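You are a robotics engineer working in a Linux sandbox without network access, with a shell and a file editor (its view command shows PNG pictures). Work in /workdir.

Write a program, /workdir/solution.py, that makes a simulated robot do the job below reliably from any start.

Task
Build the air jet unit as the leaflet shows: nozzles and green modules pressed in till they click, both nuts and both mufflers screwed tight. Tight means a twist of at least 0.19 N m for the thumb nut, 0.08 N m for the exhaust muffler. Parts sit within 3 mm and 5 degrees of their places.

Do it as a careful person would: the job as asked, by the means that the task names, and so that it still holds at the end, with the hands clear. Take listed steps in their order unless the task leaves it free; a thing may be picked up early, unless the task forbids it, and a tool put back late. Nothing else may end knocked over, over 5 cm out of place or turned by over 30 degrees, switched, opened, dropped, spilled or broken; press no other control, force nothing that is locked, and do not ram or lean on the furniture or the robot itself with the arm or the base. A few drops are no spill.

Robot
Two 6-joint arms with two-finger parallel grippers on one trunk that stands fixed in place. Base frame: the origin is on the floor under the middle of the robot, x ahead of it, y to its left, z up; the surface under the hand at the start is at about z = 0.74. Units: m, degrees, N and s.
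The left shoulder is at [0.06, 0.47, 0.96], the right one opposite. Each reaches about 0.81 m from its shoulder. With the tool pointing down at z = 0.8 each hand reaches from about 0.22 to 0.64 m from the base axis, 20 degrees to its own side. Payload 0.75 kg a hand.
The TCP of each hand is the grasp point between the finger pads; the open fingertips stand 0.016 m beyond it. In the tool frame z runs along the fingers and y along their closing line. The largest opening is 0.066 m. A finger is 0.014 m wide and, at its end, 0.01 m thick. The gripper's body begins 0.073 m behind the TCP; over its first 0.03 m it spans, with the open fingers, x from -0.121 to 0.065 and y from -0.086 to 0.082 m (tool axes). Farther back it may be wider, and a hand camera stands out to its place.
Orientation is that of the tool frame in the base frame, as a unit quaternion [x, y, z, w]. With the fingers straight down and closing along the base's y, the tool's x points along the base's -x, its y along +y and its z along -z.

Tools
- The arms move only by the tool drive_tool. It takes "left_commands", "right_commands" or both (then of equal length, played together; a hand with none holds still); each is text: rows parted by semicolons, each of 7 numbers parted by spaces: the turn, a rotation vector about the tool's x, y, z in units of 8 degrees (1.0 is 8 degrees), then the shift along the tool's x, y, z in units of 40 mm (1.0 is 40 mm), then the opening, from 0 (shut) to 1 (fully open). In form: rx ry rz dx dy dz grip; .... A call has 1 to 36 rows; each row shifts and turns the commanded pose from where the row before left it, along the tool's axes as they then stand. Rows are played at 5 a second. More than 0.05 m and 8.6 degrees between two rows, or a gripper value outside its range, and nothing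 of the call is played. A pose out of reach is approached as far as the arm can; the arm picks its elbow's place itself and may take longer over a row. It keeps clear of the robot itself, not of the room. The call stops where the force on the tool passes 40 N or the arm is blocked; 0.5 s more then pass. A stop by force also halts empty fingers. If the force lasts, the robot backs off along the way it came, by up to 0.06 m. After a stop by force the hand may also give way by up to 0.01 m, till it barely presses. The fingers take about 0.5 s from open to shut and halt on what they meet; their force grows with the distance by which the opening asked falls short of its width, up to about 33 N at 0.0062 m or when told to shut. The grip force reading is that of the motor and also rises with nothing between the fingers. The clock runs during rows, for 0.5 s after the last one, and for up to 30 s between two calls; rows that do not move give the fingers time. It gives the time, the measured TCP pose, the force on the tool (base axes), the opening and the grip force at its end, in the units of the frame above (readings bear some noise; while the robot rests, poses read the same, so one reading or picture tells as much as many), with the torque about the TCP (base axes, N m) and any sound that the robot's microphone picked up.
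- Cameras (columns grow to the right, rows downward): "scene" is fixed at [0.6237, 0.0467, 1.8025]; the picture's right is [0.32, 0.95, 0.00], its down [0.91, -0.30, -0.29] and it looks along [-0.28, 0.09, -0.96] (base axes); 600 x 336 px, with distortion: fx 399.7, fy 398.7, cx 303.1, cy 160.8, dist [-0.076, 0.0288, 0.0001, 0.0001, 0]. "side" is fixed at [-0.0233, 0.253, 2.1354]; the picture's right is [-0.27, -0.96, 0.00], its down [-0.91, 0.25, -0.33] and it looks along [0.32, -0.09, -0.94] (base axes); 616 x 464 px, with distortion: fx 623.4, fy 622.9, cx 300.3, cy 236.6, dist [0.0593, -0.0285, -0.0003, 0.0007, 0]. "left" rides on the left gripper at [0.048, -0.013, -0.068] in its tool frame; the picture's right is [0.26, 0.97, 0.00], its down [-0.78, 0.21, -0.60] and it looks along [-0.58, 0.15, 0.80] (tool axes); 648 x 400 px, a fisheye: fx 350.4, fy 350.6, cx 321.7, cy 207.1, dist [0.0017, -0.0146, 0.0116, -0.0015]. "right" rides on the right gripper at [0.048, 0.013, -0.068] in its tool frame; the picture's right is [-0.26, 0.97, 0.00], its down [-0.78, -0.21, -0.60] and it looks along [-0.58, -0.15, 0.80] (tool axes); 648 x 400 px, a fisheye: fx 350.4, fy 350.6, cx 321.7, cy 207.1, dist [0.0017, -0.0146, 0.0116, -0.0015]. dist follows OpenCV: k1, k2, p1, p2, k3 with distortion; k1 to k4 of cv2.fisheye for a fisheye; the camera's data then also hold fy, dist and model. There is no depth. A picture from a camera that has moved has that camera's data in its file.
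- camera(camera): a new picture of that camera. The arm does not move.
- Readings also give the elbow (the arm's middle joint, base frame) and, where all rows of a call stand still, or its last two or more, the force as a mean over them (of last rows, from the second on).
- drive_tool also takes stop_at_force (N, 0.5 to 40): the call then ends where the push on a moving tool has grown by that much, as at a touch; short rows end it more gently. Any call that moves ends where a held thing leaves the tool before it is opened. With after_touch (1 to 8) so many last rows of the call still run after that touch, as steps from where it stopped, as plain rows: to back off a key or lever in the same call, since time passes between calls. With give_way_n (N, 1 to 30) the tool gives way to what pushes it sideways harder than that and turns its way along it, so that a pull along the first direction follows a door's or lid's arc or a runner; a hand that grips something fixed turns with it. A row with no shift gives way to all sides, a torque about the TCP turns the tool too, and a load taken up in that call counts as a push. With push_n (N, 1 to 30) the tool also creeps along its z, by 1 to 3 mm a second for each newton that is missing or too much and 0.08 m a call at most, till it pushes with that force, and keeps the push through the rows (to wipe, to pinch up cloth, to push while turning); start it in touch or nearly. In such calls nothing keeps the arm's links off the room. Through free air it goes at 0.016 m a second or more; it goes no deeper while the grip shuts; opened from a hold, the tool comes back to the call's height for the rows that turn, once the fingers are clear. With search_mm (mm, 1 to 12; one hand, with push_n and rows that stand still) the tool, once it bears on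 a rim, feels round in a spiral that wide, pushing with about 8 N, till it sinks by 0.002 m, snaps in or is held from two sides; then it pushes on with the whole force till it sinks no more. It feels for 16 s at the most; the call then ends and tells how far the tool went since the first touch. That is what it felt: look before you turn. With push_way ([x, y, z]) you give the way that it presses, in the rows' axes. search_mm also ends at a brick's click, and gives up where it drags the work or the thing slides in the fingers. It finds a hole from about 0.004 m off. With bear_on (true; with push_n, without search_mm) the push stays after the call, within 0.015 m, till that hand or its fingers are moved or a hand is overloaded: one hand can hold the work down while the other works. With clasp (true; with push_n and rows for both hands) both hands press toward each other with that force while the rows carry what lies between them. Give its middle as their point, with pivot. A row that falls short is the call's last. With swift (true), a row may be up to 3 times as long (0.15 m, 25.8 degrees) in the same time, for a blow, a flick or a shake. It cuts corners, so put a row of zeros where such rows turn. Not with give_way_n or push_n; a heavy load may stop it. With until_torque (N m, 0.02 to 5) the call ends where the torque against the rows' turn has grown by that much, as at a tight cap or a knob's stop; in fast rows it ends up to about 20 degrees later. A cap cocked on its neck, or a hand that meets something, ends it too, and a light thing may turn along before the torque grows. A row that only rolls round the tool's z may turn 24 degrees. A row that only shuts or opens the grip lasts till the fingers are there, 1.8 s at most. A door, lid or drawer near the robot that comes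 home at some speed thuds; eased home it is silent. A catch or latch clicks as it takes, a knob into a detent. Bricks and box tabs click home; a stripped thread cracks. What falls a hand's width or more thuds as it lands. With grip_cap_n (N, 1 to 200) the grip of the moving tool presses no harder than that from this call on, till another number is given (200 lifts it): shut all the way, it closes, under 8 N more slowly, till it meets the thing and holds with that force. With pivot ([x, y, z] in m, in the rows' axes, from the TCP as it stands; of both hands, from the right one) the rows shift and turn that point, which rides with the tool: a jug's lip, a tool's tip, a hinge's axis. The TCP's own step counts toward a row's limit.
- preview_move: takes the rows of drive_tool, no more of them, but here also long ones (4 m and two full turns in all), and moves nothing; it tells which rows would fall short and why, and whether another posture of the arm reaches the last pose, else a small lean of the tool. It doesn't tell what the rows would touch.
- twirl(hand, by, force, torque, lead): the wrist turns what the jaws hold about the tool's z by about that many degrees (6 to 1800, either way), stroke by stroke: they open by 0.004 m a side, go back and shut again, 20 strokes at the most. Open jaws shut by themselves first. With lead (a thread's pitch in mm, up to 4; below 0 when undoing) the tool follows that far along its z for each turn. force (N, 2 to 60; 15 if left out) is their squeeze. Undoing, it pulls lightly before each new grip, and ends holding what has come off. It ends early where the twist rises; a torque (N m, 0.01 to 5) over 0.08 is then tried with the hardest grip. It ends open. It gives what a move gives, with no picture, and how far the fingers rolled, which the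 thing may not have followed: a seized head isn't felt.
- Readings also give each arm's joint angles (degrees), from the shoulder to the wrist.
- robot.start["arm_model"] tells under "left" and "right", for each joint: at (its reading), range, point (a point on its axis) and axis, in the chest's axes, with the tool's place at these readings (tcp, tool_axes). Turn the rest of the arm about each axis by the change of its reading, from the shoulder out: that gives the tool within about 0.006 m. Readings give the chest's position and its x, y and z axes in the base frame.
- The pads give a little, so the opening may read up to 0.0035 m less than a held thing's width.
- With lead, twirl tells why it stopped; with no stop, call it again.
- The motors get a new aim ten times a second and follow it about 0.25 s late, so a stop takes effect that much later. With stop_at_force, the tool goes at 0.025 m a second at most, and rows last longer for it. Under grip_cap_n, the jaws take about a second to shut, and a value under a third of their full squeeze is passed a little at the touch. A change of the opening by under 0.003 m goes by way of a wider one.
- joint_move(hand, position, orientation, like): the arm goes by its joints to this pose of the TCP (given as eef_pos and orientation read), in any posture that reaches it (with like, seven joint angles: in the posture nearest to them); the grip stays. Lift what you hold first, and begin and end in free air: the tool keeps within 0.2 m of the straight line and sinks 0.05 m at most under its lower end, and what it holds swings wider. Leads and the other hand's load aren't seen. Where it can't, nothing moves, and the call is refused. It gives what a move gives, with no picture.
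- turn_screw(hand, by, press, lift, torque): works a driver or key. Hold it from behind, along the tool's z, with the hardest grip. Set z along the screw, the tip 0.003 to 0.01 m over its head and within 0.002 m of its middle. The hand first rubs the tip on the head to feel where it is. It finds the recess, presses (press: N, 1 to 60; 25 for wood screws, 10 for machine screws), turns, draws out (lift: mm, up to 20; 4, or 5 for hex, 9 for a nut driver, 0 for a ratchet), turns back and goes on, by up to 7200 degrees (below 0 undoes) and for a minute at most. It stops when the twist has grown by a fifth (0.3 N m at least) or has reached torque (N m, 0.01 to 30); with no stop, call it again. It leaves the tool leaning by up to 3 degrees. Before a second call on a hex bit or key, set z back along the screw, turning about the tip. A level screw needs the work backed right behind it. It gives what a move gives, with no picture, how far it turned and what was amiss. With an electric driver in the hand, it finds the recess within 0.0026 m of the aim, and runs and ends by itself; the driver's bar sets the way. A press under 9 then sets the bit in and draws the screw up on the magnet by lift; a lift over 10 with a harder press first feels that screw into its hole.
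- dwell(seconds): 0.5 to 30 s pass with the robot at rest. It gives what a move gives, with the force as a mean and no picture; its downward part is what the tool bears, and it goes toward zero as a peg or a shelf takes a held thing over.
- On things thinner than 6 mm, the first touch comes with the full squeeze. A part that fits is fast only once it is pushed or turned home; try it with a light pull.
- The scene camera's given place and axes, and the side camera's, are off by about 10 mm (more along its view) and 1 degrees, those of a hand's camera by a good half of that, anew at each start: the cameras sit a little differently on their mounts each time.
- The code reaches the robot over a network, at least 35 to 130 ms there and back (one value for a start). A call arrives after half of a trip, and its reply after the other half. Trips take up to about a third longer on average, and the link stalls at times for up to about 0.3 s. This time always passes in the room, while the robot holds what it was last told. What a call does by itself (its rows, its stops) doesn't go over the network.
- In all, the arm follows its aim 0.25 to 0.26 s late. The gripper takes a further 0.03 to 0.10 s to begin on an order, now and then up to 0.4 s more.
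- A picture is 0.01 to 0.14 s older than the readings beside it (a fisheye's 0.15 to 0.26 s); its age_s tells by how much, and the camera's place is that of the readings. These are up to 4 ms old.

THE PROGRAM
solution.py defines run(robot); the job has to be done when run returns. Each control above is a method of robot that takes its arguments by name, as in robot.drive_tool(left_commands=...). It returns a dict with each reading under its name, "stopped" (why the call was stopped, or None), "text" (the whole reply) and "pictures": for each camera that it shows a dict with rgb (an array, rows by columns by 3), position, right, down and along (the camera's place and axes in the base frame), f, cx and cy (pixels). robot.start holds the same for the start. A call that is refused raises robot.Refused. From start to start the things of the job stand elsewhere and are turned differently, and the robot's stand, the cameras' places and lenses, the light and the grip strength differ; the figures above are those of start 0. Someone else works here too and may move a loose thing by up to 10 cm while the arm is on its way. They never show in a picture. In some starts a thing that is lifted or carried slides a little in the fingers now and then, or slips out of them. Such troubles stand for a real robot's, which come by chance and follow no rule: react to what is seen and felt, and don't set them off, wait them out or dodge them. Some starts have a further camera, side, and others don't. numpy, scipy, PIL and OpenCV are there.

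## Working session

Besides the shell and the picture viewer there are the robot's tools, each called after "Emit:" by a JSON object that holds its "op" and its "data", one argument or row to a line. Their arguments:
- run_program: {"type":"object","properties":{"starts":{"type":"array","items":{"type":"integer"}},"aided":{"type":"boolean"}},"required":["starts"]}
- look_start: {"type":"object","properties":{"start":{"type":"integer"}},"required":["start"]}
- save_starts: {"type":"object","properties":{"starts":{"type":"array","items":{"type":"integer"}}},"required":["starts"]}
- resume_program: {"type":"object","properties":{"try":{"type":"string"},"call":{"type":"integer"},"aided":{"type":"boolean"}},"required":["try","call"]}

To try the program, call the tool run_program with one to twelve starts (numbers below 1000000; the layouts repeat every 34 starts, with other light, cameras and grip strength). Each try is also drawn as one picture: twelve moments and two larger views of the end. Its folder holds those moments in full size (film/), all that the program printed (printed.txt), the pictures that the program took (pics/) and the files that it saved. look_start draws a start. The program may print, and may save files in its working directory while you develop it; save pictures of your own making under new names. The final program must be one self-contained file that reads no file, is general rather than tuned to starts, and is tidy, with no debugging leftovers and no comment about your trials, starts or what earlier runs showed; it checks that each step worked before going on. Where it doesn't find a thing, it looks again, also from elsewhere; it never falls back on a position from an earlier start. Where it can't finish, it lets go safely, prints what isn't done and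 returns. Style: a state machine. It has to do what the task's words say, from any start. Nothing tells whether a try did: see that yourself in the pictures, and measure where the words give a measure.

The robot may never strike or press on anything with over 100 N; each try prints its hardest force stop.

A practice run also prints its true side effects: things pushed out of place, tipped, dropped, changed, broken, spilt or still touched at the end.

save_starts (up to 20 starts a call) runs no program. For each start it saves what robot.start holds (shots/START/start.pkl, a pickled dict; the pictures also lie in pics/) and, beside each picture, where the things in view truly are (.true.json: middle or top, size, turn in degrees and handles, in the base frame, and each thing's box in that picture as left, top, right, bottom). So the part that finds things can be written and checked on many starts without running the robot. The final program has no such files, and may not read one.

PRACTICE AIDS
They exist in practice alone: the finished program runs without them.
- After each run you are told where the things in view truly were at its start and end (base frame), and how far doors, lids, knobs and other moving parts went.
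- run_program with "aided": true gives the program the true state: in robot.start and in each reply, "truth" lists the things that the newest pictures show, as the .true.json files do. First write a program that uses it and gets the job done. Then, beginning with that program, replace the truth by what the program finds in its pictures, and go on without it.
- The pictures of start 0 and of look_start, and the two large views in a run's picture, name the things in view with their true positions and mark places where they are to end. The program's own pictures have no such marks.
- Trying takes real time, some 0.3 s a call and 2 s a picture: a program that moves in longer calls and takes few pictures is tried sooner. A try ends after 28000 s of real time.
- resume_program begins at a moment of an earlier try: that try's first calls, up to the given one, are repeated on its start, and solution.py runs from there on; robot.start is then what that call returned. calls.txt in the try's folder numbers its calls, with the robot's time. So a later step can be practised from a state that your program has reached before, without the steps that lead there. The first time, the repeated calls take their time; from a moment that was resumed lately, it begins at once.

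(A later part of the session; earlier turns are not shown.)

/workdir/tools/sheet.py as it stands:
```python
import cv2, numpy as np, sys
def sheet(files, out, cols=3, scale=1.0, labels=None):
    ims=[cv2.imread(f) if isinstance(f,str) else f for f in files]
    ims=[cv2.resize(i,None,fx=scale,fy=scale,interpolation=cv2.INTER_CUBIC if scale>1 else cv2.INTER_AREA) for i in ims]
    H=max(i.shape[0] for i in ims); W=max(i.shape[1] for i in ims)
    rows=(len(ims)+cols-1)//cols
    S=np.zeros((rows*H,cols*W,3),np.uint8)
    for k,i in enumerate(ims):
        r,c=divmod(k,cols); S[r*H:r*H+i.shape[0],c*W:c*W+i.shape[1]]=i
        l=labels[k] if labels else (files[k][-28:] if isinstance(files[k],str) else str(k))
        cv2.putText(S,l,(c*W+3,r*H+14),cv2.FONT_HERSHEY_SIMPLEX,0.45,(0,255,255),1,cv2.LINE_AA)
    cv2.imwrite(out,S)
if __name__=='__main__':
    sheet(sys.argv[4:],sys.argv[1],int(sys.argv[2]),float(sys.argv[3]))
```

View /workdir/v/a.png

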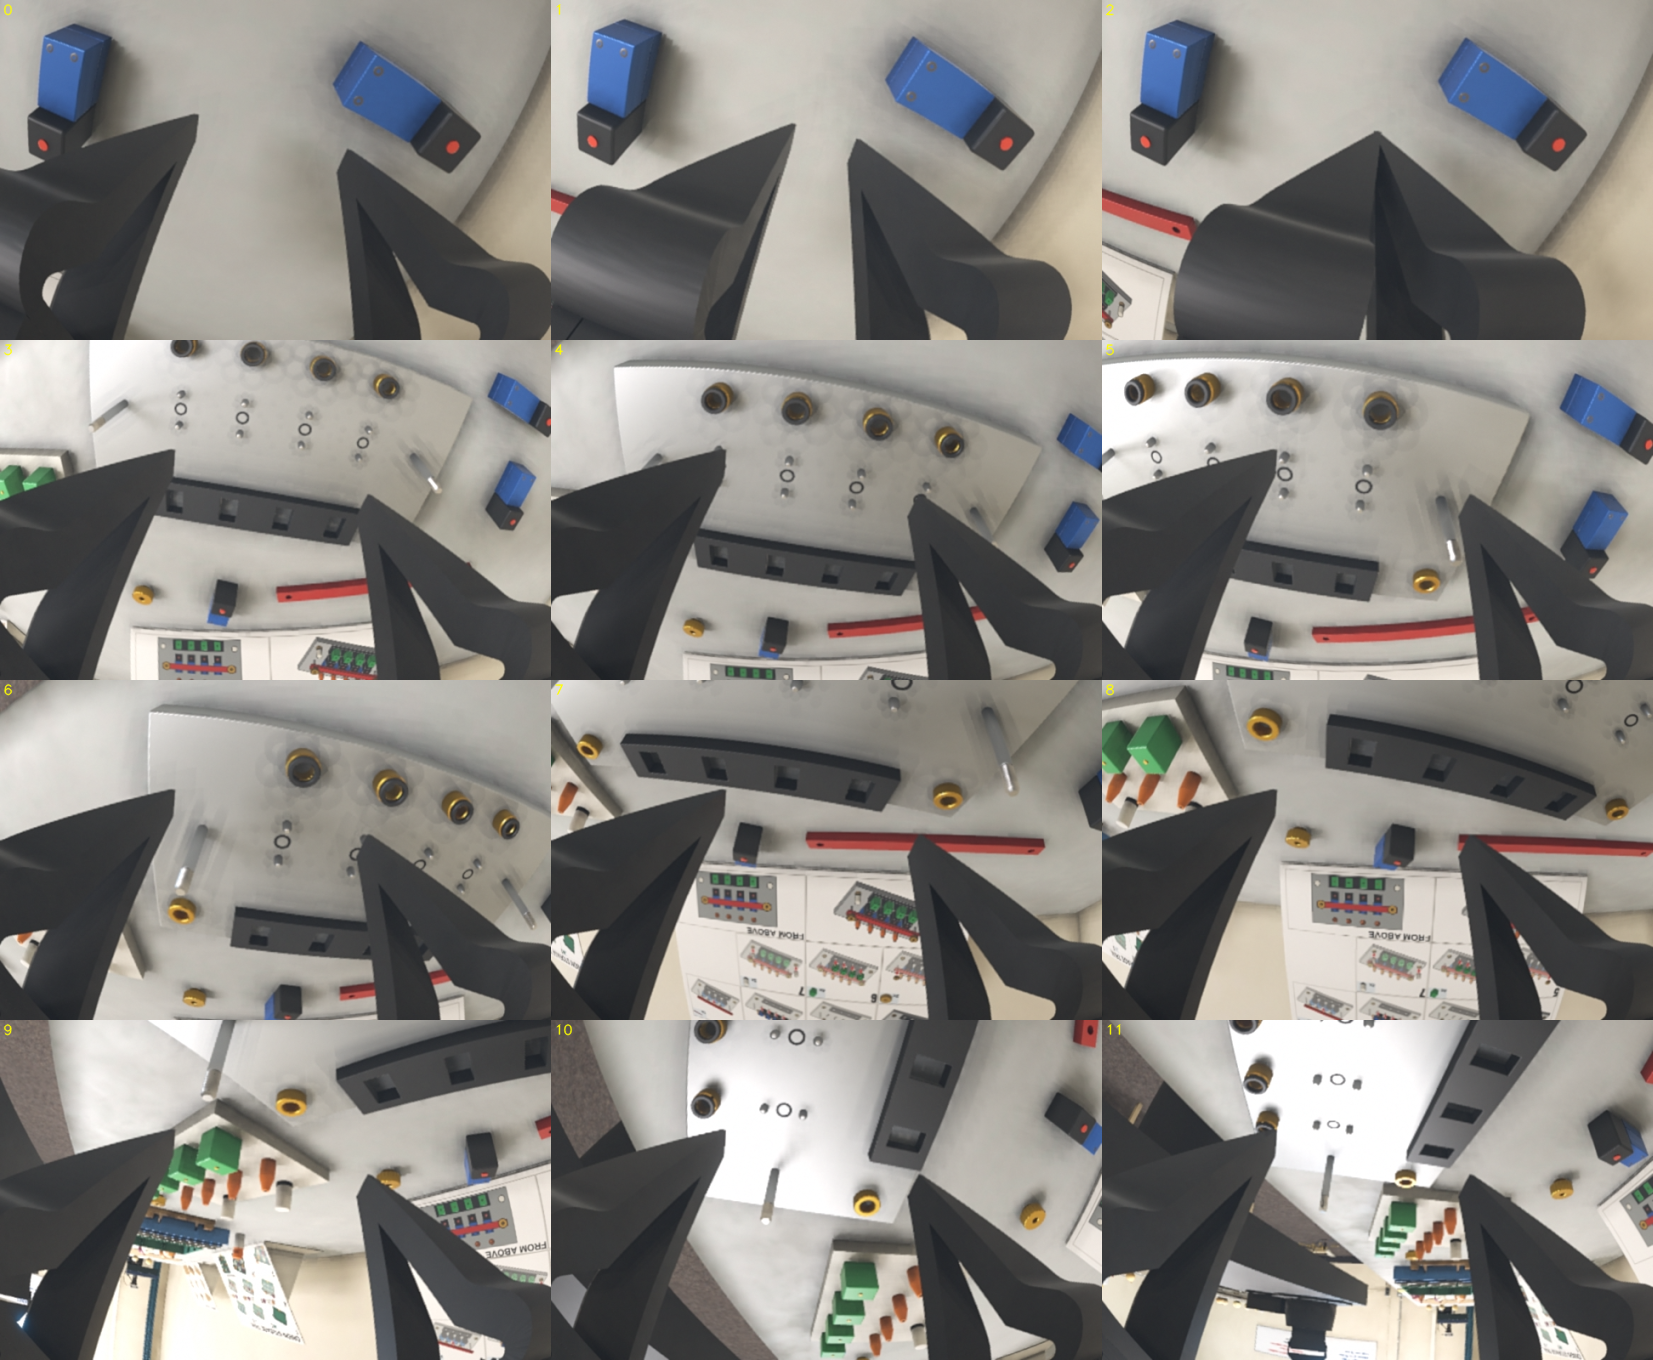

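```bash
cd /workdir
cat > /tmp/a.py <<'E'
import pickle,numpy as np,sys,cv2
sys.path.insert(0,'tools')
from sheet import sheet
ims=[];lab=[]
for s in range(1,9):
    st=pickle.load(open(f'shots/{s}/start.pkl','rb'))
    for h in ('left','right'):
        p=st['pictures'][h]
        ims.append(p['rgb'][...,::-1].copy()); lab.append(f"{s} {h} {p['rgb'].shape} f{p['f']} c{p['cx']},{p['cy']}")
sheet(ims,'v/a.png',4,0.7,lab)
for s in range(0,34,3):
    st=pickle.load(open(f'shots/{s}/start.pkl','rb'))
    from scipy.spatial.transform import Rotation as Rot
    for h in ('left',):
        p=st['pictures'][h];R=Rot.from_quat(st[h+'_orientation']).inv()
        print(s,h,np.round(R.apply(p['position']-st[h+'_eef_pos']),4),np.round(R.apply(p['along']),3),np.round(R.apply(p['right']),3),p['rgb'].shape,p['f'],p['model'],st['pictures']['scene']['rgb'].shape,st['pictures']['scene']['model'])
E
python3 /tmp/a.py
```

```text
0 left [ 0.0474 -0.0128 -0.0681] [-0.577  0.151  0.803] [0.255 0.967 0.001] (400, 648, 3) 350.4 fisheye (336, 600, 3) radial
3 left [ 0.0472 -0.0121 -0.068 ] [-0.577  0.153  0.802] [0.256 0.967 0.   ] (400, 648, 3) 350.4 fisheye (336, 600, 3) radial
6 left [ 0.0472 -0.013  -0.0681] [-0.576  0.152  0.803] [0.256 0.967 0.001] (400, 648, 3) 350.4 fisheye (336, 600, 3) radial
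9 left [ 0.0451 -0.0125 -0.0655] [-0.576  0.153  0.803] [0.257 0.966 0.   ] (400, 648, 3) 350.4 fisheye (336, 600, 3) radial
12 left [ 0.0477 -0.0124 -0.0681] [-0.578  0.153  0.802] [ 0.256  0.967 -0.   ] (400, 648, 3) 350.4 fisheye (336, 600, 3) radial
15 left [ 0.0475 -0.013  -0.0682] [-0.577  0.152  0.803] [0.256 0.967 0.001] (400, 648, 3) 350.4 fisheye (336, 600, 3) radial
18 left [ 0.0471 -0.0128 -0.0682] [-0.576  0.155  0.803] [ 0.257  0.966 -0.002] (400, 648, 3) 350.4 fisheye (336, 600, 3) radial
21 left [ 0.0479 -0.0121 -0.0681] [-0.576  0.153  0.803] [ 0.255  0.967 -0.001] (400, 648, 3) 350.4 fisheye (336, 600, 3) radial
24 left [ 0.048  -0.0126 -0.0677] [-0.578  0.155  0.802] [ 0.257  0.966 -0.001] (400, 648, 3) 350.4 fisheye (336, 600, 3) radial
27 left [ 0.0476 -0.0128 -0.0683] [-0.577  0.154  0.802] [ 0.257  0.966 -0.001] (400, 648, 3) 350.4 fisheye (336, 600, 3) radial
30 left [ 0.0478 -0.0123 -0.0683] [-0.576  0.153  0.803] [ 0.255  0.967 -0.002] (400, 648, 3) 350.4 fisheye (336, 600, 3) radial
33 left [ 0.0478 -0.0124 -0.068 ] [-0.576  0.152  0.803] [0.256 0.967 0.   ] (400, 648, 3) 350.4 fisheye (336, 600, 3) radial
```

View /workdir/v/a.png

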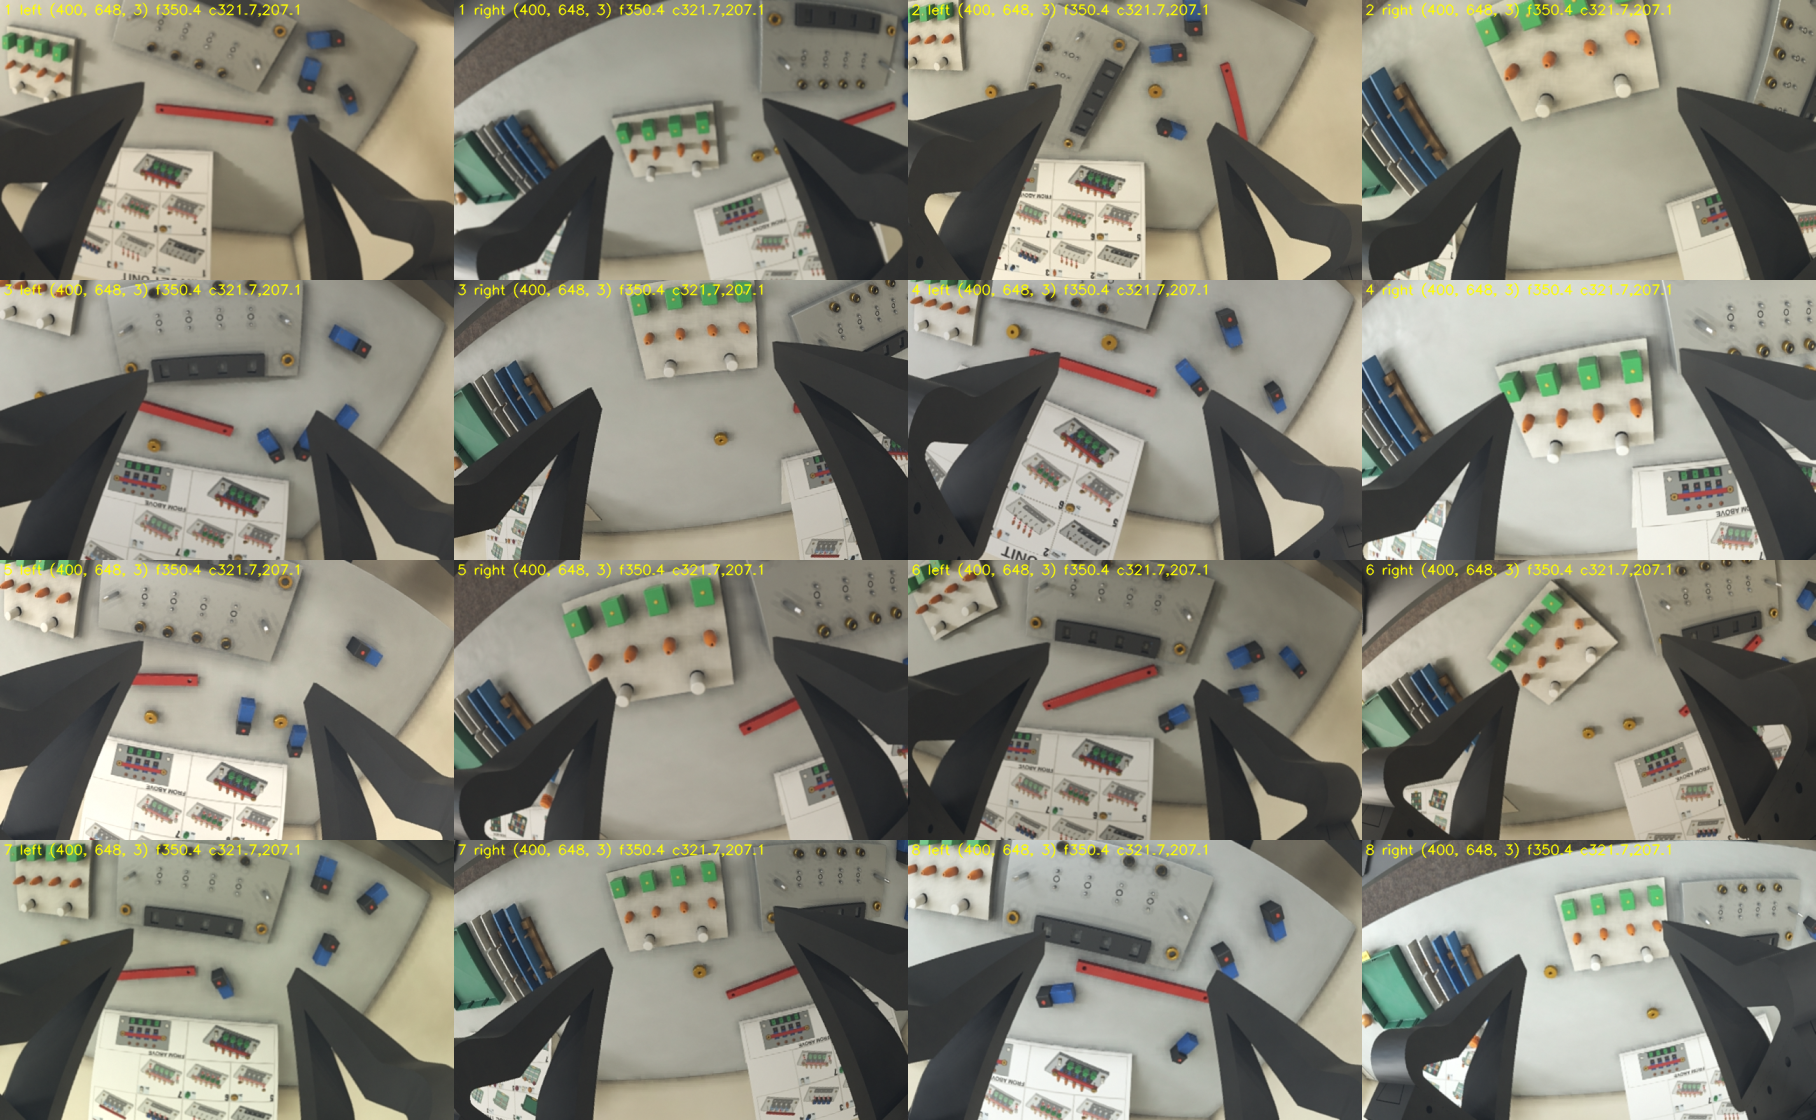

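```bash
cd /workdir; mkdir -p src; cat > src/a_geom.py <<'E'
import math
from collections import namedtuple

import cv2
import numpy as np
from scipy.spatial.transform import Rotation

MM = 1e-3
DEG = math.pi / 180
UP = np.array([0.0, 0.0, 1.0])


# ------------------------------------------------------------------ poses

def pose(at=(0, 0, 0), turn=None):
    """A 4 x 4 pose from a place and a rotation matrix."""
    T = np.eye(4)
    T[:3, 3] = at
    if turn is not None:
        T[:3, :3] = turn
    return T


def spin(vector):
    return cv2.Rodrigues(np.asarray(vector, float))[0]


def spin_vector(R):
    return Rotation.from_matrix(R[:3, :3]).as_rotvec()


def flat(x=0.0, y=0.0, z=0.0, yaw=0.0):
    return pose((x, y, z), spin(UP * yaw))


def inv(T):
    return pose(-T[:3, :3].T @ T[:3, 3], T[:3, :3].T)


def apply(T, points):
    return np.asarray(points, float) @ T[:3, :3].T + T[:3, 3]


def nudge(step):
    """The pose of a small step: three shifts, then a rotation vector."""
    return pose(step[:3], spin(step[3:]))


def step_of(T):
    return np.r_[T[:3, 3], spin_vector(T)]


def shifted(T, by):
    return pose(by) @ T


def yaw_of(T):
    return math.atan2(T[1, 0] - T[0, 1], T[0, 0] + T[1, 1])


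def lean_of(T):
    return math.acos(np.clip(T[2, 2], -1, 1))


def wrap(angle, period=2 * math.pi):
    return (angle + period / 2) % period - period / 2


def unit(v):
    return v / (np.linalg.norm(v, axis=-1, keepdims=True) + 1e-12)


def norm(v):
    return float(np.linalg.norm(v))


# ----------------------------------------------------------------- solids

class Solid:
    """A convex solid spanned between two polygons, with points along its edges."""

    def __init__(self, low, high, paint, traced=True):
        low, high = np.array(low, float), np.array(high, float)
        n = len(low)
        nxt = np.roll(np.arange(n), -1)
        self.paint, self.traced = paint, traced
        self.corners = np.vstack([low, high])
        self.middle = self.corners.mean(0)
        self.radius = np.linalg.norm(self.corners - self.middle, axis=1).max()
        caps = [np.cross(ring - ring.mean(0), ring[nxt] - ring.mean(0)).sum(0) for ring in (low, high)]
        normals = unit(1e6 * np.vstack([np.cross(high[nxt] - low, high - low[nxt]), caps]))
        on_face = np.vstack([(low + high + low[nxt] + high[nxt]) / 4, low.mean(0), high.mean(0)])
        normals *= np.sign(((on_face - self.middle) * normals).sum(1))[:, None]
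        self.normals, self.offsets = normals, (on_face * normals).sum(1)
        edges = []
        for i, j in enumerate(nxt):
            edges += [(low[i], low[j], i, n), (high[i], high[j], i, n + 1), (low[j], high[j], i, j)]
        points, ways, faces = [], [], []
        for a, b, face, other in edges:
            length = norm(b - a)
            if length > 0.2 * MM:
                count = math.ceil(length / (1.2 * MM))
                points += [a + (b - a) * (k + 0.5) / count for k in range(count)]
                ways += [(b - a) / length] * count
                faces += [(face, other)] * count
        self.points, self.ways, self.faces = np.array(points), np.array(ways), np.array(faces)

    def outline(self, eye):
        """Points of the silhouette seen from eye, with their tangents and outward directions."""
        facing = self.normals @ eye > self.offsets
        keep = facing[self.faces[:, 0]] != facing[self.faces[:, 1]]
        return self.points[keep], self.ways[keep], self.normals[self.faces[keep]].sum(1)

    def hit(self, eye, rays):
        """How far each ray runs till it enters the solid; inf where it misses."""
        depth = np.full(len(rays), np.inf)
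        to = self.middle - eye
        near = np.flatnonzero(to @ to - (rays @ to) ** 2 < self.radius ** 2)
        if len(near):
            slope = rays[near] @ self.normals.T
            t = (self.offsets - self.normals @ eye) / np.where(np.abs(slope) < 1e-12, 1e-12, slope)
            enter = np.where(slope < 0, t, -np.inf).max(1)
            leave = np.where(slope >= 0, t, np.inf).min(1)
            depth[near] = np.where((enter < leave) & (enter > 0), enter, np.inf)
        return depth

    def distance(self, points):
        """A lower bound of each point's distance from the solid, below zero inside."""
        return (points @ self.normals.T - self.offsets).max(1)


def box(x, y, z0, z1, size_x, size_y, paint, traced=True):
    """A box, given in millimetres."""
    ring = np.array([[-1, -1], [1, -1], [1, 1], [-1, 1]]) * [size_x / 2, size_y / 2] + [x, y]
    return Solid(np.c_[ring, [z0] * 4] * MM, np.c_[ring, [z1] * 4] * MM, paint, traced)


def rod(x, y, z0, z1, across, paint, top=None, traced=True):
    """An upright cylinder, or a cone where the top's diameter is given, in millimetres."""
    angles = np.arange(20) * math.pi / 10
    ring = np.c_[np.cos(angles), np.sin(angles)] * 0.504
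    return Solid(np.c_[ring * across + [x, y], [z0] * 20] * MM,
                 np.c_[ring * (top or across) + [x, y], [z1] * 20] * MM, paint, traced)


def dot(x, y, z, across, paint, traced=True):
    return rod(x, y, z, z + 0.05, across, paint, traced=traced)
E
cat > /tmp/ba.py <<'E'
import pickle,numpy as np,sys,cv2
sys.path.insert(0,'src')
from a_geom import *
from scipy.optimize import least_squares
L=pickle.load(open('runs/004_start0/log.pkl','rb'))
pics=[e['rep']['pictures']['left'] for e in L if e['kind']=='pic' and e['tag']=='man']
def proj(p,Pc):
    r=np.hypot(Pc[...,0],Pc[...,1]);th=np.arctan2(r,Pc[...,2]);k=p['dist'];d=th*(1+k[0]*th**2+k[1]*th**4+k[2]*th**6+k[3]*th**8)/r
    return np.stack([p['f']*d*Pc[...,0]+p['cx'],p['fy']*d*Pc[...,1]+p['cy']],-1)
obs={0:dict(o0=(180,409),o1=(242,418),o2=(304,429),o3=(363,442),f0=(184,347),f1=(254,354),f2=(323,369),f3=(388,386),T0=(93,427),T1=(436,488),B0=(127,403),B1=(413,456),c1=(471,400),F1=(350,544)),
1:dict(f0=(715,399),f1=(796,409),f2=(878,425),f3=(952,443),o1=(787,476),o2=(856,487),c0=(614,366),c1=(1041,452),F0=(697,562),F1=(907,596),N1=(915,567)),
2:dict(f0=(1135,391),f1=(1200,391),f2=(1284,397),f3=(1380,413),o0=(1156,456),o1=(1213,463),o2=(1285,474),o3=(1363,486),p1=(1426,581),T1=(1453,557),B1=(1441,498),c1=(1529,413),F1=(1371,600),N1=(1378,567)),
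3:dict(f0=(303,769),f1=(391,789),f2=(459,810),f3=(509,825),o0=(282,841),o2=(420,865),o3=(467,874),p0=(181,911),T0=(181,891),B0=(202,827),T1=(533,925),c0=(149,712),F0=(231,945),N0=(235,913)),
4:dict(p0=(588,746),p1=(947,797),T1=(1011,790),B1=(991,710),N0=(621,741),F0=(638,776),F1=(884,811),N1=(900,778)),
5:dict(p0=(1263,725),p1=(1616,810),o2=(1574,685),o3=(1631,720),N0=(1326,724),F0=(1326,767),F1=(1575,819)),
7:dict(o0=(784,1110),o1=(796,1037),f0=(705,1105),f1=(707,1030),p0=(866,1203),T0=(766,1220),B0=(775,1170),F0=(915,1169),N0=(869,1159))}
names='pitch oy fy fz sx sy px py pz stx sty0 sty1 stz top'.split()
g0=np.array([44,10,58,32,108,10,118,-52,26,86,-35,-65,32,20.])
def pt(n,g):
    G=dict(zip(names,g));i=int(n[1]);s=2*i-1;k=n[0]
    return np.array({'o':[(i-1.5)*G['pitch'],G['oy'],G['top']],'f':[(i-1.5)*G['pitch'],G['fy'],G['fz']],'T':[s*G['sx'],G['sy'],67],'B':[s*G['sx'],G['sy'],G['top']],'c':[s*135,75,G['top']],'p':[s*G['px'],G['py'],G['pz']],'N':[s*G['stx'],G['sty0'],G['stz']],'F':[s*G['stx'],G['sty1'],G['stz']]}[k])*MM
M=flat(.369,.171,.74,68*DEG)
C={i:pose(pics[i]['position'],np.c_[pics[i]['right'],pics[i]['down'],pics[i]['along']]) for i in obs}
def res(x):
    r=[]
    for j,i in enumerate(obs):
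        T=inv(C[i]@nudge(x[14+6*j:20+6*j]))@M;rr,cc=divmod(i+3,3)
        for n,u in obs[i].items(): r+=list(proj(pics[i],apply(T,pt(n,x[:14])))-((np.array(u)-[cc*551,rr*340]+.5)/.85-.5))
    return np.array(r)
s=least_squares(res,np.r_[g0,np.zeros(6*len(obs))],loss='soft_l1',x_scale='jac')
print(dict(zip(names,np.round(s.x[:14],1).tolist())),np.std(s.fun),np.abs(s.fun).max())
for j,i in enumerate(obs):
    E=C[i]@nudge(s.x[14+6*j:20+6*j]); print(i,np.round((E[:3,3]-C[i][:3,3])*1e3,1),np.round(spin_vector(E@inv(C[i]))/DEG,2))
E
python3 /tmp/ba.py
```

```text
{'pitch': 42.6, 'oy': 17.0, 'fy': 61.2, 'fz': 29.7, 'sx': 105.7, 'sy': 17.4, 'px': 116.7, 'py': -45.7, 'pz': 26.9, 'stx': 82.0, 'sty0': -35.7, 'sty1': -68.6, 'stz': 30.7, 'top': 21.9} 1.418330621565464 8.359872874340681
0 [-6.5  2.8  2.9] [-1.1  -0.87 -4.35]
1 [-7.9  2.4  0.6] [-1.32 -1.54 -3.84]
2 [-5.8  3.6  1.1] [-0.84 -1.43 -4.41]
3 [-8.8  0.2 -0.8] [-0.82 -1.56 -4.01]
4 [-7.   3.5 -1. ] [ 0.27 -1.51 -4.52]
5 [-7.8 -0.6 -0.9] [ 1.31 -0.79 -4.21]
7 [ 2.   3.1 -2.1] [-2.99 -0.73 -3.96]
```

```bash
cd /workdir; cat > src/b_vision.py <<'E'
from a_geom import *


# --------------------------------------------------------------- pictures

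PAINTS = {name: np.array(rgb) for name, rgb in dict(
    grey=(0.60, 0.60, 0.60), dark=(0.20, 0.20, 0.20), white=(0.68, 0.68, 0.68),
    brass=(0.55, 0.42, 0.15), orange=(0.58, 0.28, 0.14), red=(0.66, 0.24, 0.22),
    green=(0.20, 0.50, 0.28), blue=(0.20, 0.34, 0.60), finger=(0.18, 0.18, 0.18)).items()}


def contrast(inside, outside):
    """Colour weights under which the step from one paint to the other measures 1."""
    step = PAINTS[inside] - PAINTS.get(outside, PAINTS[inside])
    hue = step - step.mean()
    if norm(step) < 0.2:
        return np.zeros(3)
    weights = hue + step.mean() * (0.1 if norm(hue) > 0.1 else 1.0)
    return weights / (weights @ step)


CONTRAST = np.array([[contrast(a, b) for b in [*PAINTS, None]] for a in PAINTS])
PAINT_INDEX = {name: k for k, name in enumerate([*PAINTS, None])}


class Picture:
    """One picture, balanced so that the table is a neutral grey, with its lens."""

    def __init__(self, shot):
        rgb = shot["rgb"].astype(np.float32)
        few = rgb[::4, ::4].reshape(-1, 3)
        level = few.mean(1)
        plain = (np.ptp(few, axis=1) < 0.3 * level) & (level > 0.55 * np.percentile(level, 90)) & (level < 240)
        grey = np.median(few[plain] if plain.sum() > 50 else few, axis=0)
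        self.rgb = rgb * (0.6 / np.maximum(grey, 20)).astype(np.float32)
        self.size = np.array(rgb.shape[1::-1])
        self.focal = np.array([shot["f"], shot.get("fy", shot["f"])])
        self.centre = np.array([shot["cx"], shot["cy"]])
        self.fisheye = shot.get("model") == "fisheye"
        dist = np.r_[np.ravel(shot.get("dist", [])), np.zeros(5)]
        self.bend = dist[:4] if self.fisheye else np.r_[dist[:2], dist[4], 0]
        self.given = pose(shot["position"], np.c_[shot["right"], shot["down"], shot["along"]])
        self.given[:3, :3] = Rotation.from_matrix(self.given[:3, :3]).as_matrix()

    def stretch(self, r):
        s = np.minimum(r * r, 2.0)
        return 1 + s * (self.bend[0] + s * (self.bend[1] + s * (self.bend[2] + s * self.bend[3])))

    def project(self, points):
        """Pixels of points given in the camera's frame."""
        off = np.hypot(points[..., 0], points[..., 1]) + 1e-12
        r = np.arctan2(off, points[..., 2]) if self.fisheye else off / np.maximum(points[..., 2], 1e-3)
        return points[..., :2] * (r * self.stretch(r) / off)[..., None] * self.focal + self.centre

    def rays(self, pixels):
        """Unit rays, in the camera's frame, through pixels."""
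        q = (np.asarray(pixels, float) - self.centre) / self.focal
        seen = np.linalg.norm(q, axis=-1) + 1e-12
        r = seen
        for _ in range(4):
            r = seen / self.stretch(r)
        angle = r if self.fisheye else np.arctan(r)
        return np.concatenate([q * (np.sin(angle) / seen)[..., None], np.cos(angle)[..., None]], -1)

    def inside(self, pixels, margin=3):
        return ((pixels >= margin) & (pixels <= self.size - 1 - margin)).all(-1)

    def sample(self, pixels):
        """Colours at an array of pixels with two leading dimensions."""
        return cv2.remap(self.rgb, pixels.astype(np.float32), None, cv2.INTER_LINEAR, borderMode=cv2.BORDER_REPLICATE)

    def slopes(self, blur):
        """Colour gradients at that blur, scaled so that a clean step of 1 measures about 1."""
        soft = cv2.GaussianBlur(self.rgb, (0, 0), blur)
        gain = 2.5 * math.hypot(blur, 1.2) / 8
        return np.dstack([cv2.Sobel(soft, -1, 1, 0), cv2.Sobel(soft, -1, 0, 1)]) * gain


Body = namedtuple("Body", "solids at")
Fit = namedtuple("Fit", "move score count spread")


def first_hits(bodies, eye, rays):
    """For each ray the depth and the paint of what it meets first, the table by default."""
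    depth = np.full(len(rays), np.inf)
    paint = np.full(len(rays), PAINT_INDEX["grey"])
    for solids, at in bodies:
        local_eye, local_rays = apply(inv(at), eye), rays @ at[:3, :3]
        for solid in solids:
            d = solid.hit(local_eye, local_rays)
            nearer = d < depth
            depth[nearer], paint[nearer] = d[nearer], PAINT_INDEX[solid.paint]
    return depth, paint


class Outline:
    """The colour edges that some bodies should show in a picture, and their fit to it."""

    def __init__(self, picture, camera, bodies, others=(), gap=3.0):
        self.picture, self.view = picture, inv(camera)
        eye = camera[:3, 3]
        found = [(np.zeros((0, 3)),) * 3 + (np.zeros(0, int),)]
        for solids, at in bodies:
            local_eye = apply(inv(at), eye)
            for solid in solids:
                if solid.traced:
                    p, way, out = solid.outline(local_eye)
                    found.append((apply(at, p), way @ at[:3, :3].T, out @ at[:3, :3].T,
                                  np.full(len(p), PAINT_INDEX[solid.paint])))
        points, ways, outs, paints = (np.concatenate(part) for part in zip(*found))
        pixels = self.pixels(points)
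        along = unit(self.pixels(points + ways * 1e-4) - pixels)
        normals = along[:, ::-1] * [1, -1]
        normals *= np.sign(((self.pixels(points + outs * 1e-4) - pixels) * normals).sum(1))[:, None]
        keep = np.flatnonzero(picture.inside(pixels, 4))
        cell = (np.floor(pixels[keep] / gap) @ [1, 1000] * 10 + paints[keep]) * 2 + (normals[keep] @ [0.6, 0.8] > 0)
        keep = keep[np.unique(cell, return_index=True)[1]]
        points, pixels, normals, paints = points[keep], pixels[keep], normals[keep], paints[keep]
        probes = np.vstack([pixels - normals * 1.2, pixels + normals * 0.5, pixels + normals * 2.5])
        depth, paint = first_hits([*bodies, *others], eye, picture.rays(probes) @ camera[:3, :3].T)
        depth, paint = depth.reshape(3, -1), paint.reshape(3, -1)
        far = np.linalg.norm(points - eye, axis=1)
        weights = CONTRAST[paints, paint[1]]
        keep = ((paint[0] == paints) & (paint[1] == paint[2]) & (depth.min(0) > far - 12 * MM)
                & (depth[1] > far - 1.5 * MM) & weights.any(1))
        self.points, self.normals, self.weights = points[keep], normals[keep], weights[keep]

    def pixels(self, points):
        return self.picture.project(apply(self.view, points))

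    def linear(self, pivot, step):
        """The pixels after a step in the pivot's frame, and their derivatives by that step."""
        local = apply(inv(pivot), self.points)
        at = [self.pixels(apply(pivot @ nudge(step + d), local)) for d in np.vstack([np.zeros(6), np.eye(6) * 1e-5])]
        return at[0], np.stack([(a - at[0]) * 1e5 for a in at[1:]], -1)

    def scan(self, pivot, reach, turn, sigma):
        """The best step on a grid of level shifts within reach and turns within turn."""
        some = slice(None, None, max(1, len(self.points) // 160))
        probe = (self.normals[some, :, None] * self.weights[some, None, :]).reshape(-1, 6).astype(np.float32)
        slope = np.abs(self.linear(pivot, np.zeros(6))[1][some])
        per_metre = np.median(slope[:, :, :2].max((1, 2)))
        per_radian = np.percentile(slope[:, :, 5].max(1), 80)
        blur = max(1.5, reach * per_metre / 14)
        slopes = self.picture.slopes(blur)
        shifts = np.linspace(-reach, reach, 2 * math.ceil(reach * per_metre / blur / 1.3) + 1)
        turns = np.linspace(-turn, turn, 2 * math.ceil(turn * per_radian / blur / 2) + 1)
        grid = np.stack(np.meshgrid(shifts, shifts, [0.0]), -1).reshape(-1, 3)
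        local = apply(inv(pivot), self.points[some])
        best = (-np.inf, np.zeros(6))
        for yaw in turns:
            pixels = self.pixels(apply(pivot, apply(flat(yaw=yaw), local) + grid[:, None]))
            u, v = np.moveaxis(np.clip(np.rint(pixels), 0, self.picture.size - 1).astype(int), -1, 0)
            strength = -np.einsum("hnk,nk->hn", slopes[v, u], probe) * self.picture.inside(pixels)
            score = np.clip(strength, -0.2, 0.6).mean(1)
            score -= 0.004 * (((grid / sigma[:3]) ** 2).sum(1) + (yaw / sigma[5]) ** 2)
            k = score.argmax()
            if score[k] > best[0]:
                best = (score[k], np.r_[grid[k], 0, 0, yaw])
        return best[1]

    def edges(self, pixels, reach):
        """Along each normal: how far off the likeliest edge lies, and how strong it is."""
        run = np.arange(-reach - 2.0, reach + 2.01, 0.5)
        line = pixels[:, None] + self.normals[:, None] * run[:, None]
        side = (self.normals[:, ::-1] * [1, -1])[:, None]
        colours = sum(self.picture.sample(line + side * k) for k in (-1, 0, 1)) / 3
        level = np.einsum("nsk,nk->ns", colours, self.weights)
        drop = (level[:, :-6] + level[:, 1:-5] - level[:, 5:-1] - level[:, 6:]) * 0.7
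        run = run[3:-3]
        mid = drop[:, 1:-1]
        peaks = np.where((mid >= drop[:, :-2]) & (mid > drop[:, 2:]), mid, 0)
        k = (np.minimum(peaks, 1.0) * np.exp(-0.5 * (run[1:-1] / reach) ** 2)).argmax(1)
        rows = np.arange(len(k))
        before, peak, after = drop[rows, k], drop[rows, k + 1], drop[rows, k + 2]
        fine = np.clip(0.5 * (after - before) / np.maximum(2 * peak - before - after, 1e-6), -1, 1)
        return run[k + 1] + 0.5 * fine, peaks[rows, k] * self.picture.inside(pixels)

    def fit(self, pivot, sigma, reach=0.0, turn=0.0, rounds=(7, 4, 2.5)):
        """The move of the bodies that fits best; sigma is its likely size in the pivot's frame."""
        sigma = np.asarray(sigma, float)
        if len(self.points) < 8:
            return Fit(np.eye(4), 0.0, 0, np.diag(sigma ** 2))
        step = self.scan(pivot, reach, turn, sigma) if reach else np.zeros(6)
        prior = np.diag(sigma ** -2)
        for width in rounds:
            pixels, slope = self.linear(pivot, step)
            offset, strength = self.edges(pixels, width)
            slope = np.einsum("nk,nkj->nj", self.normals, slope)
            trust = np.clip((strength - 0.12) / 0.4, 0, 1)
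            change = np.zeros(6)
            for scale in (1.0, 0.6, 0.4, 0.3, 0.3):
                miss = offset - slope @ change
                weight = trust / (1 + (miss / (scale * width)) ** 2) ** 2 / 2.0
                known = slope.T @ (slope * weight[:, None]) + prior
                change = np.linalg.solve(known, slope.T @ (weight * offset) - prior @ step)
            step = step + change
        self.good = (np.abs(offset - slope @ change) < 1.3) & (strength > 0.2)
        return Fit(pivot @ nudge(step) @ inv(pivot), float(self.good.mean()), int(self.good.sum()), np.linalg.inv(known))
E
cat > tools/dbg.py <<'E'
import sys; sys.path.insert(0,'/workdir/src'); sys.path.insert(0,'/workdir/tools')
import numpy as np, cv2, pickle
from sheet import sheet
def draw(o,fit=None,scale=1.5,im=None):
    from a_geom import apply
    if im is None: im=cv2.resize(np.clip(o.picture.rgb[...,::-1]*255,0,255).astype(np.uint8),None,fx=scale,fy=scale,interpolation=cv2.INTER_CUBIC)
    P=o.points if fit is None else apply(fit.move,o.points)
    g=getattr(o,'good',np.ones(len(P),bool))
    for u,k in zip(o.pixels(P),g):
        cv2.circle(im,tuple(int(v) for v in ((u+.5)*scale-.5)*16),14,(0,255,0) if k else (255,0,255),-1,cv2.LINE_AA,4)
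    return im
E
cat > /tmp/t1.py <<'E'
import sys,time; sys.path.insert(0,'tools')
from dbg import *
from b_vision import *
L=pickle.load(open('runs/004_start0/log.pkl','rb'))
pics=[e['rep']['pictures']['left'] for e in L if e['kind']=='pic' and e['tag']=='man']
X=[-63,-21,21,63]
S=[box(0,0,0,22,270,150,'grey',False),box(0,-52,22,31,164,32,'dark')]
for x in X: S+=[dot(x,17,22,10,'dark'),dot(x,17,22.1,7,'grey'),rod(x,61,22,28,16,'brass'),rod(x,61,28,30,13,'dark')]
for s in(-1,1): S+=[rod(s*116,-46,22,27,18,'brass'),rod(s*105,17,22,67,6,None,traced=False)]
M=flat(.369,.171,.74,68*DEG)
ims=[]
for i in (1,2,3,7):
    t=time.time();p=Picture(pics[i]);C=p.given
    for it in range(2):
        o=Outline(p,C,[Body(S,M)])
        f=o.fit(M,[.02,.02,.01,.05,.05,.1],reach=.02*(it==0),turn=.1)
        C=inv(f.move)@C
    print(i,f.score,f.count,np.round(np.sqrt(np.diag(f.spread))*1e3,2),time.time()-t)
    ims.append(draw(o,f))
sheet(ims,'v/a.png',2,1)
E
python3 /tmp/t1.py
```

```text
1 0.6221198156682027 405 [0.18 0.22 0.27 3.04 3.23 2.24] 0.22848987579345703
2 0.5308464849354376 370 [0.14 0.16 0.16 2.37 2.87 1.55] 0.23055076599121094
3 0.5319148936170213 325 [0.16 0.22 0.23 2.85 2.77 1.82] 0.30892395973205566
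7 0.6751412429378532 239 [0.21 0.15 0.34 7.42 5.4  2.71] 1.090238332748413
```

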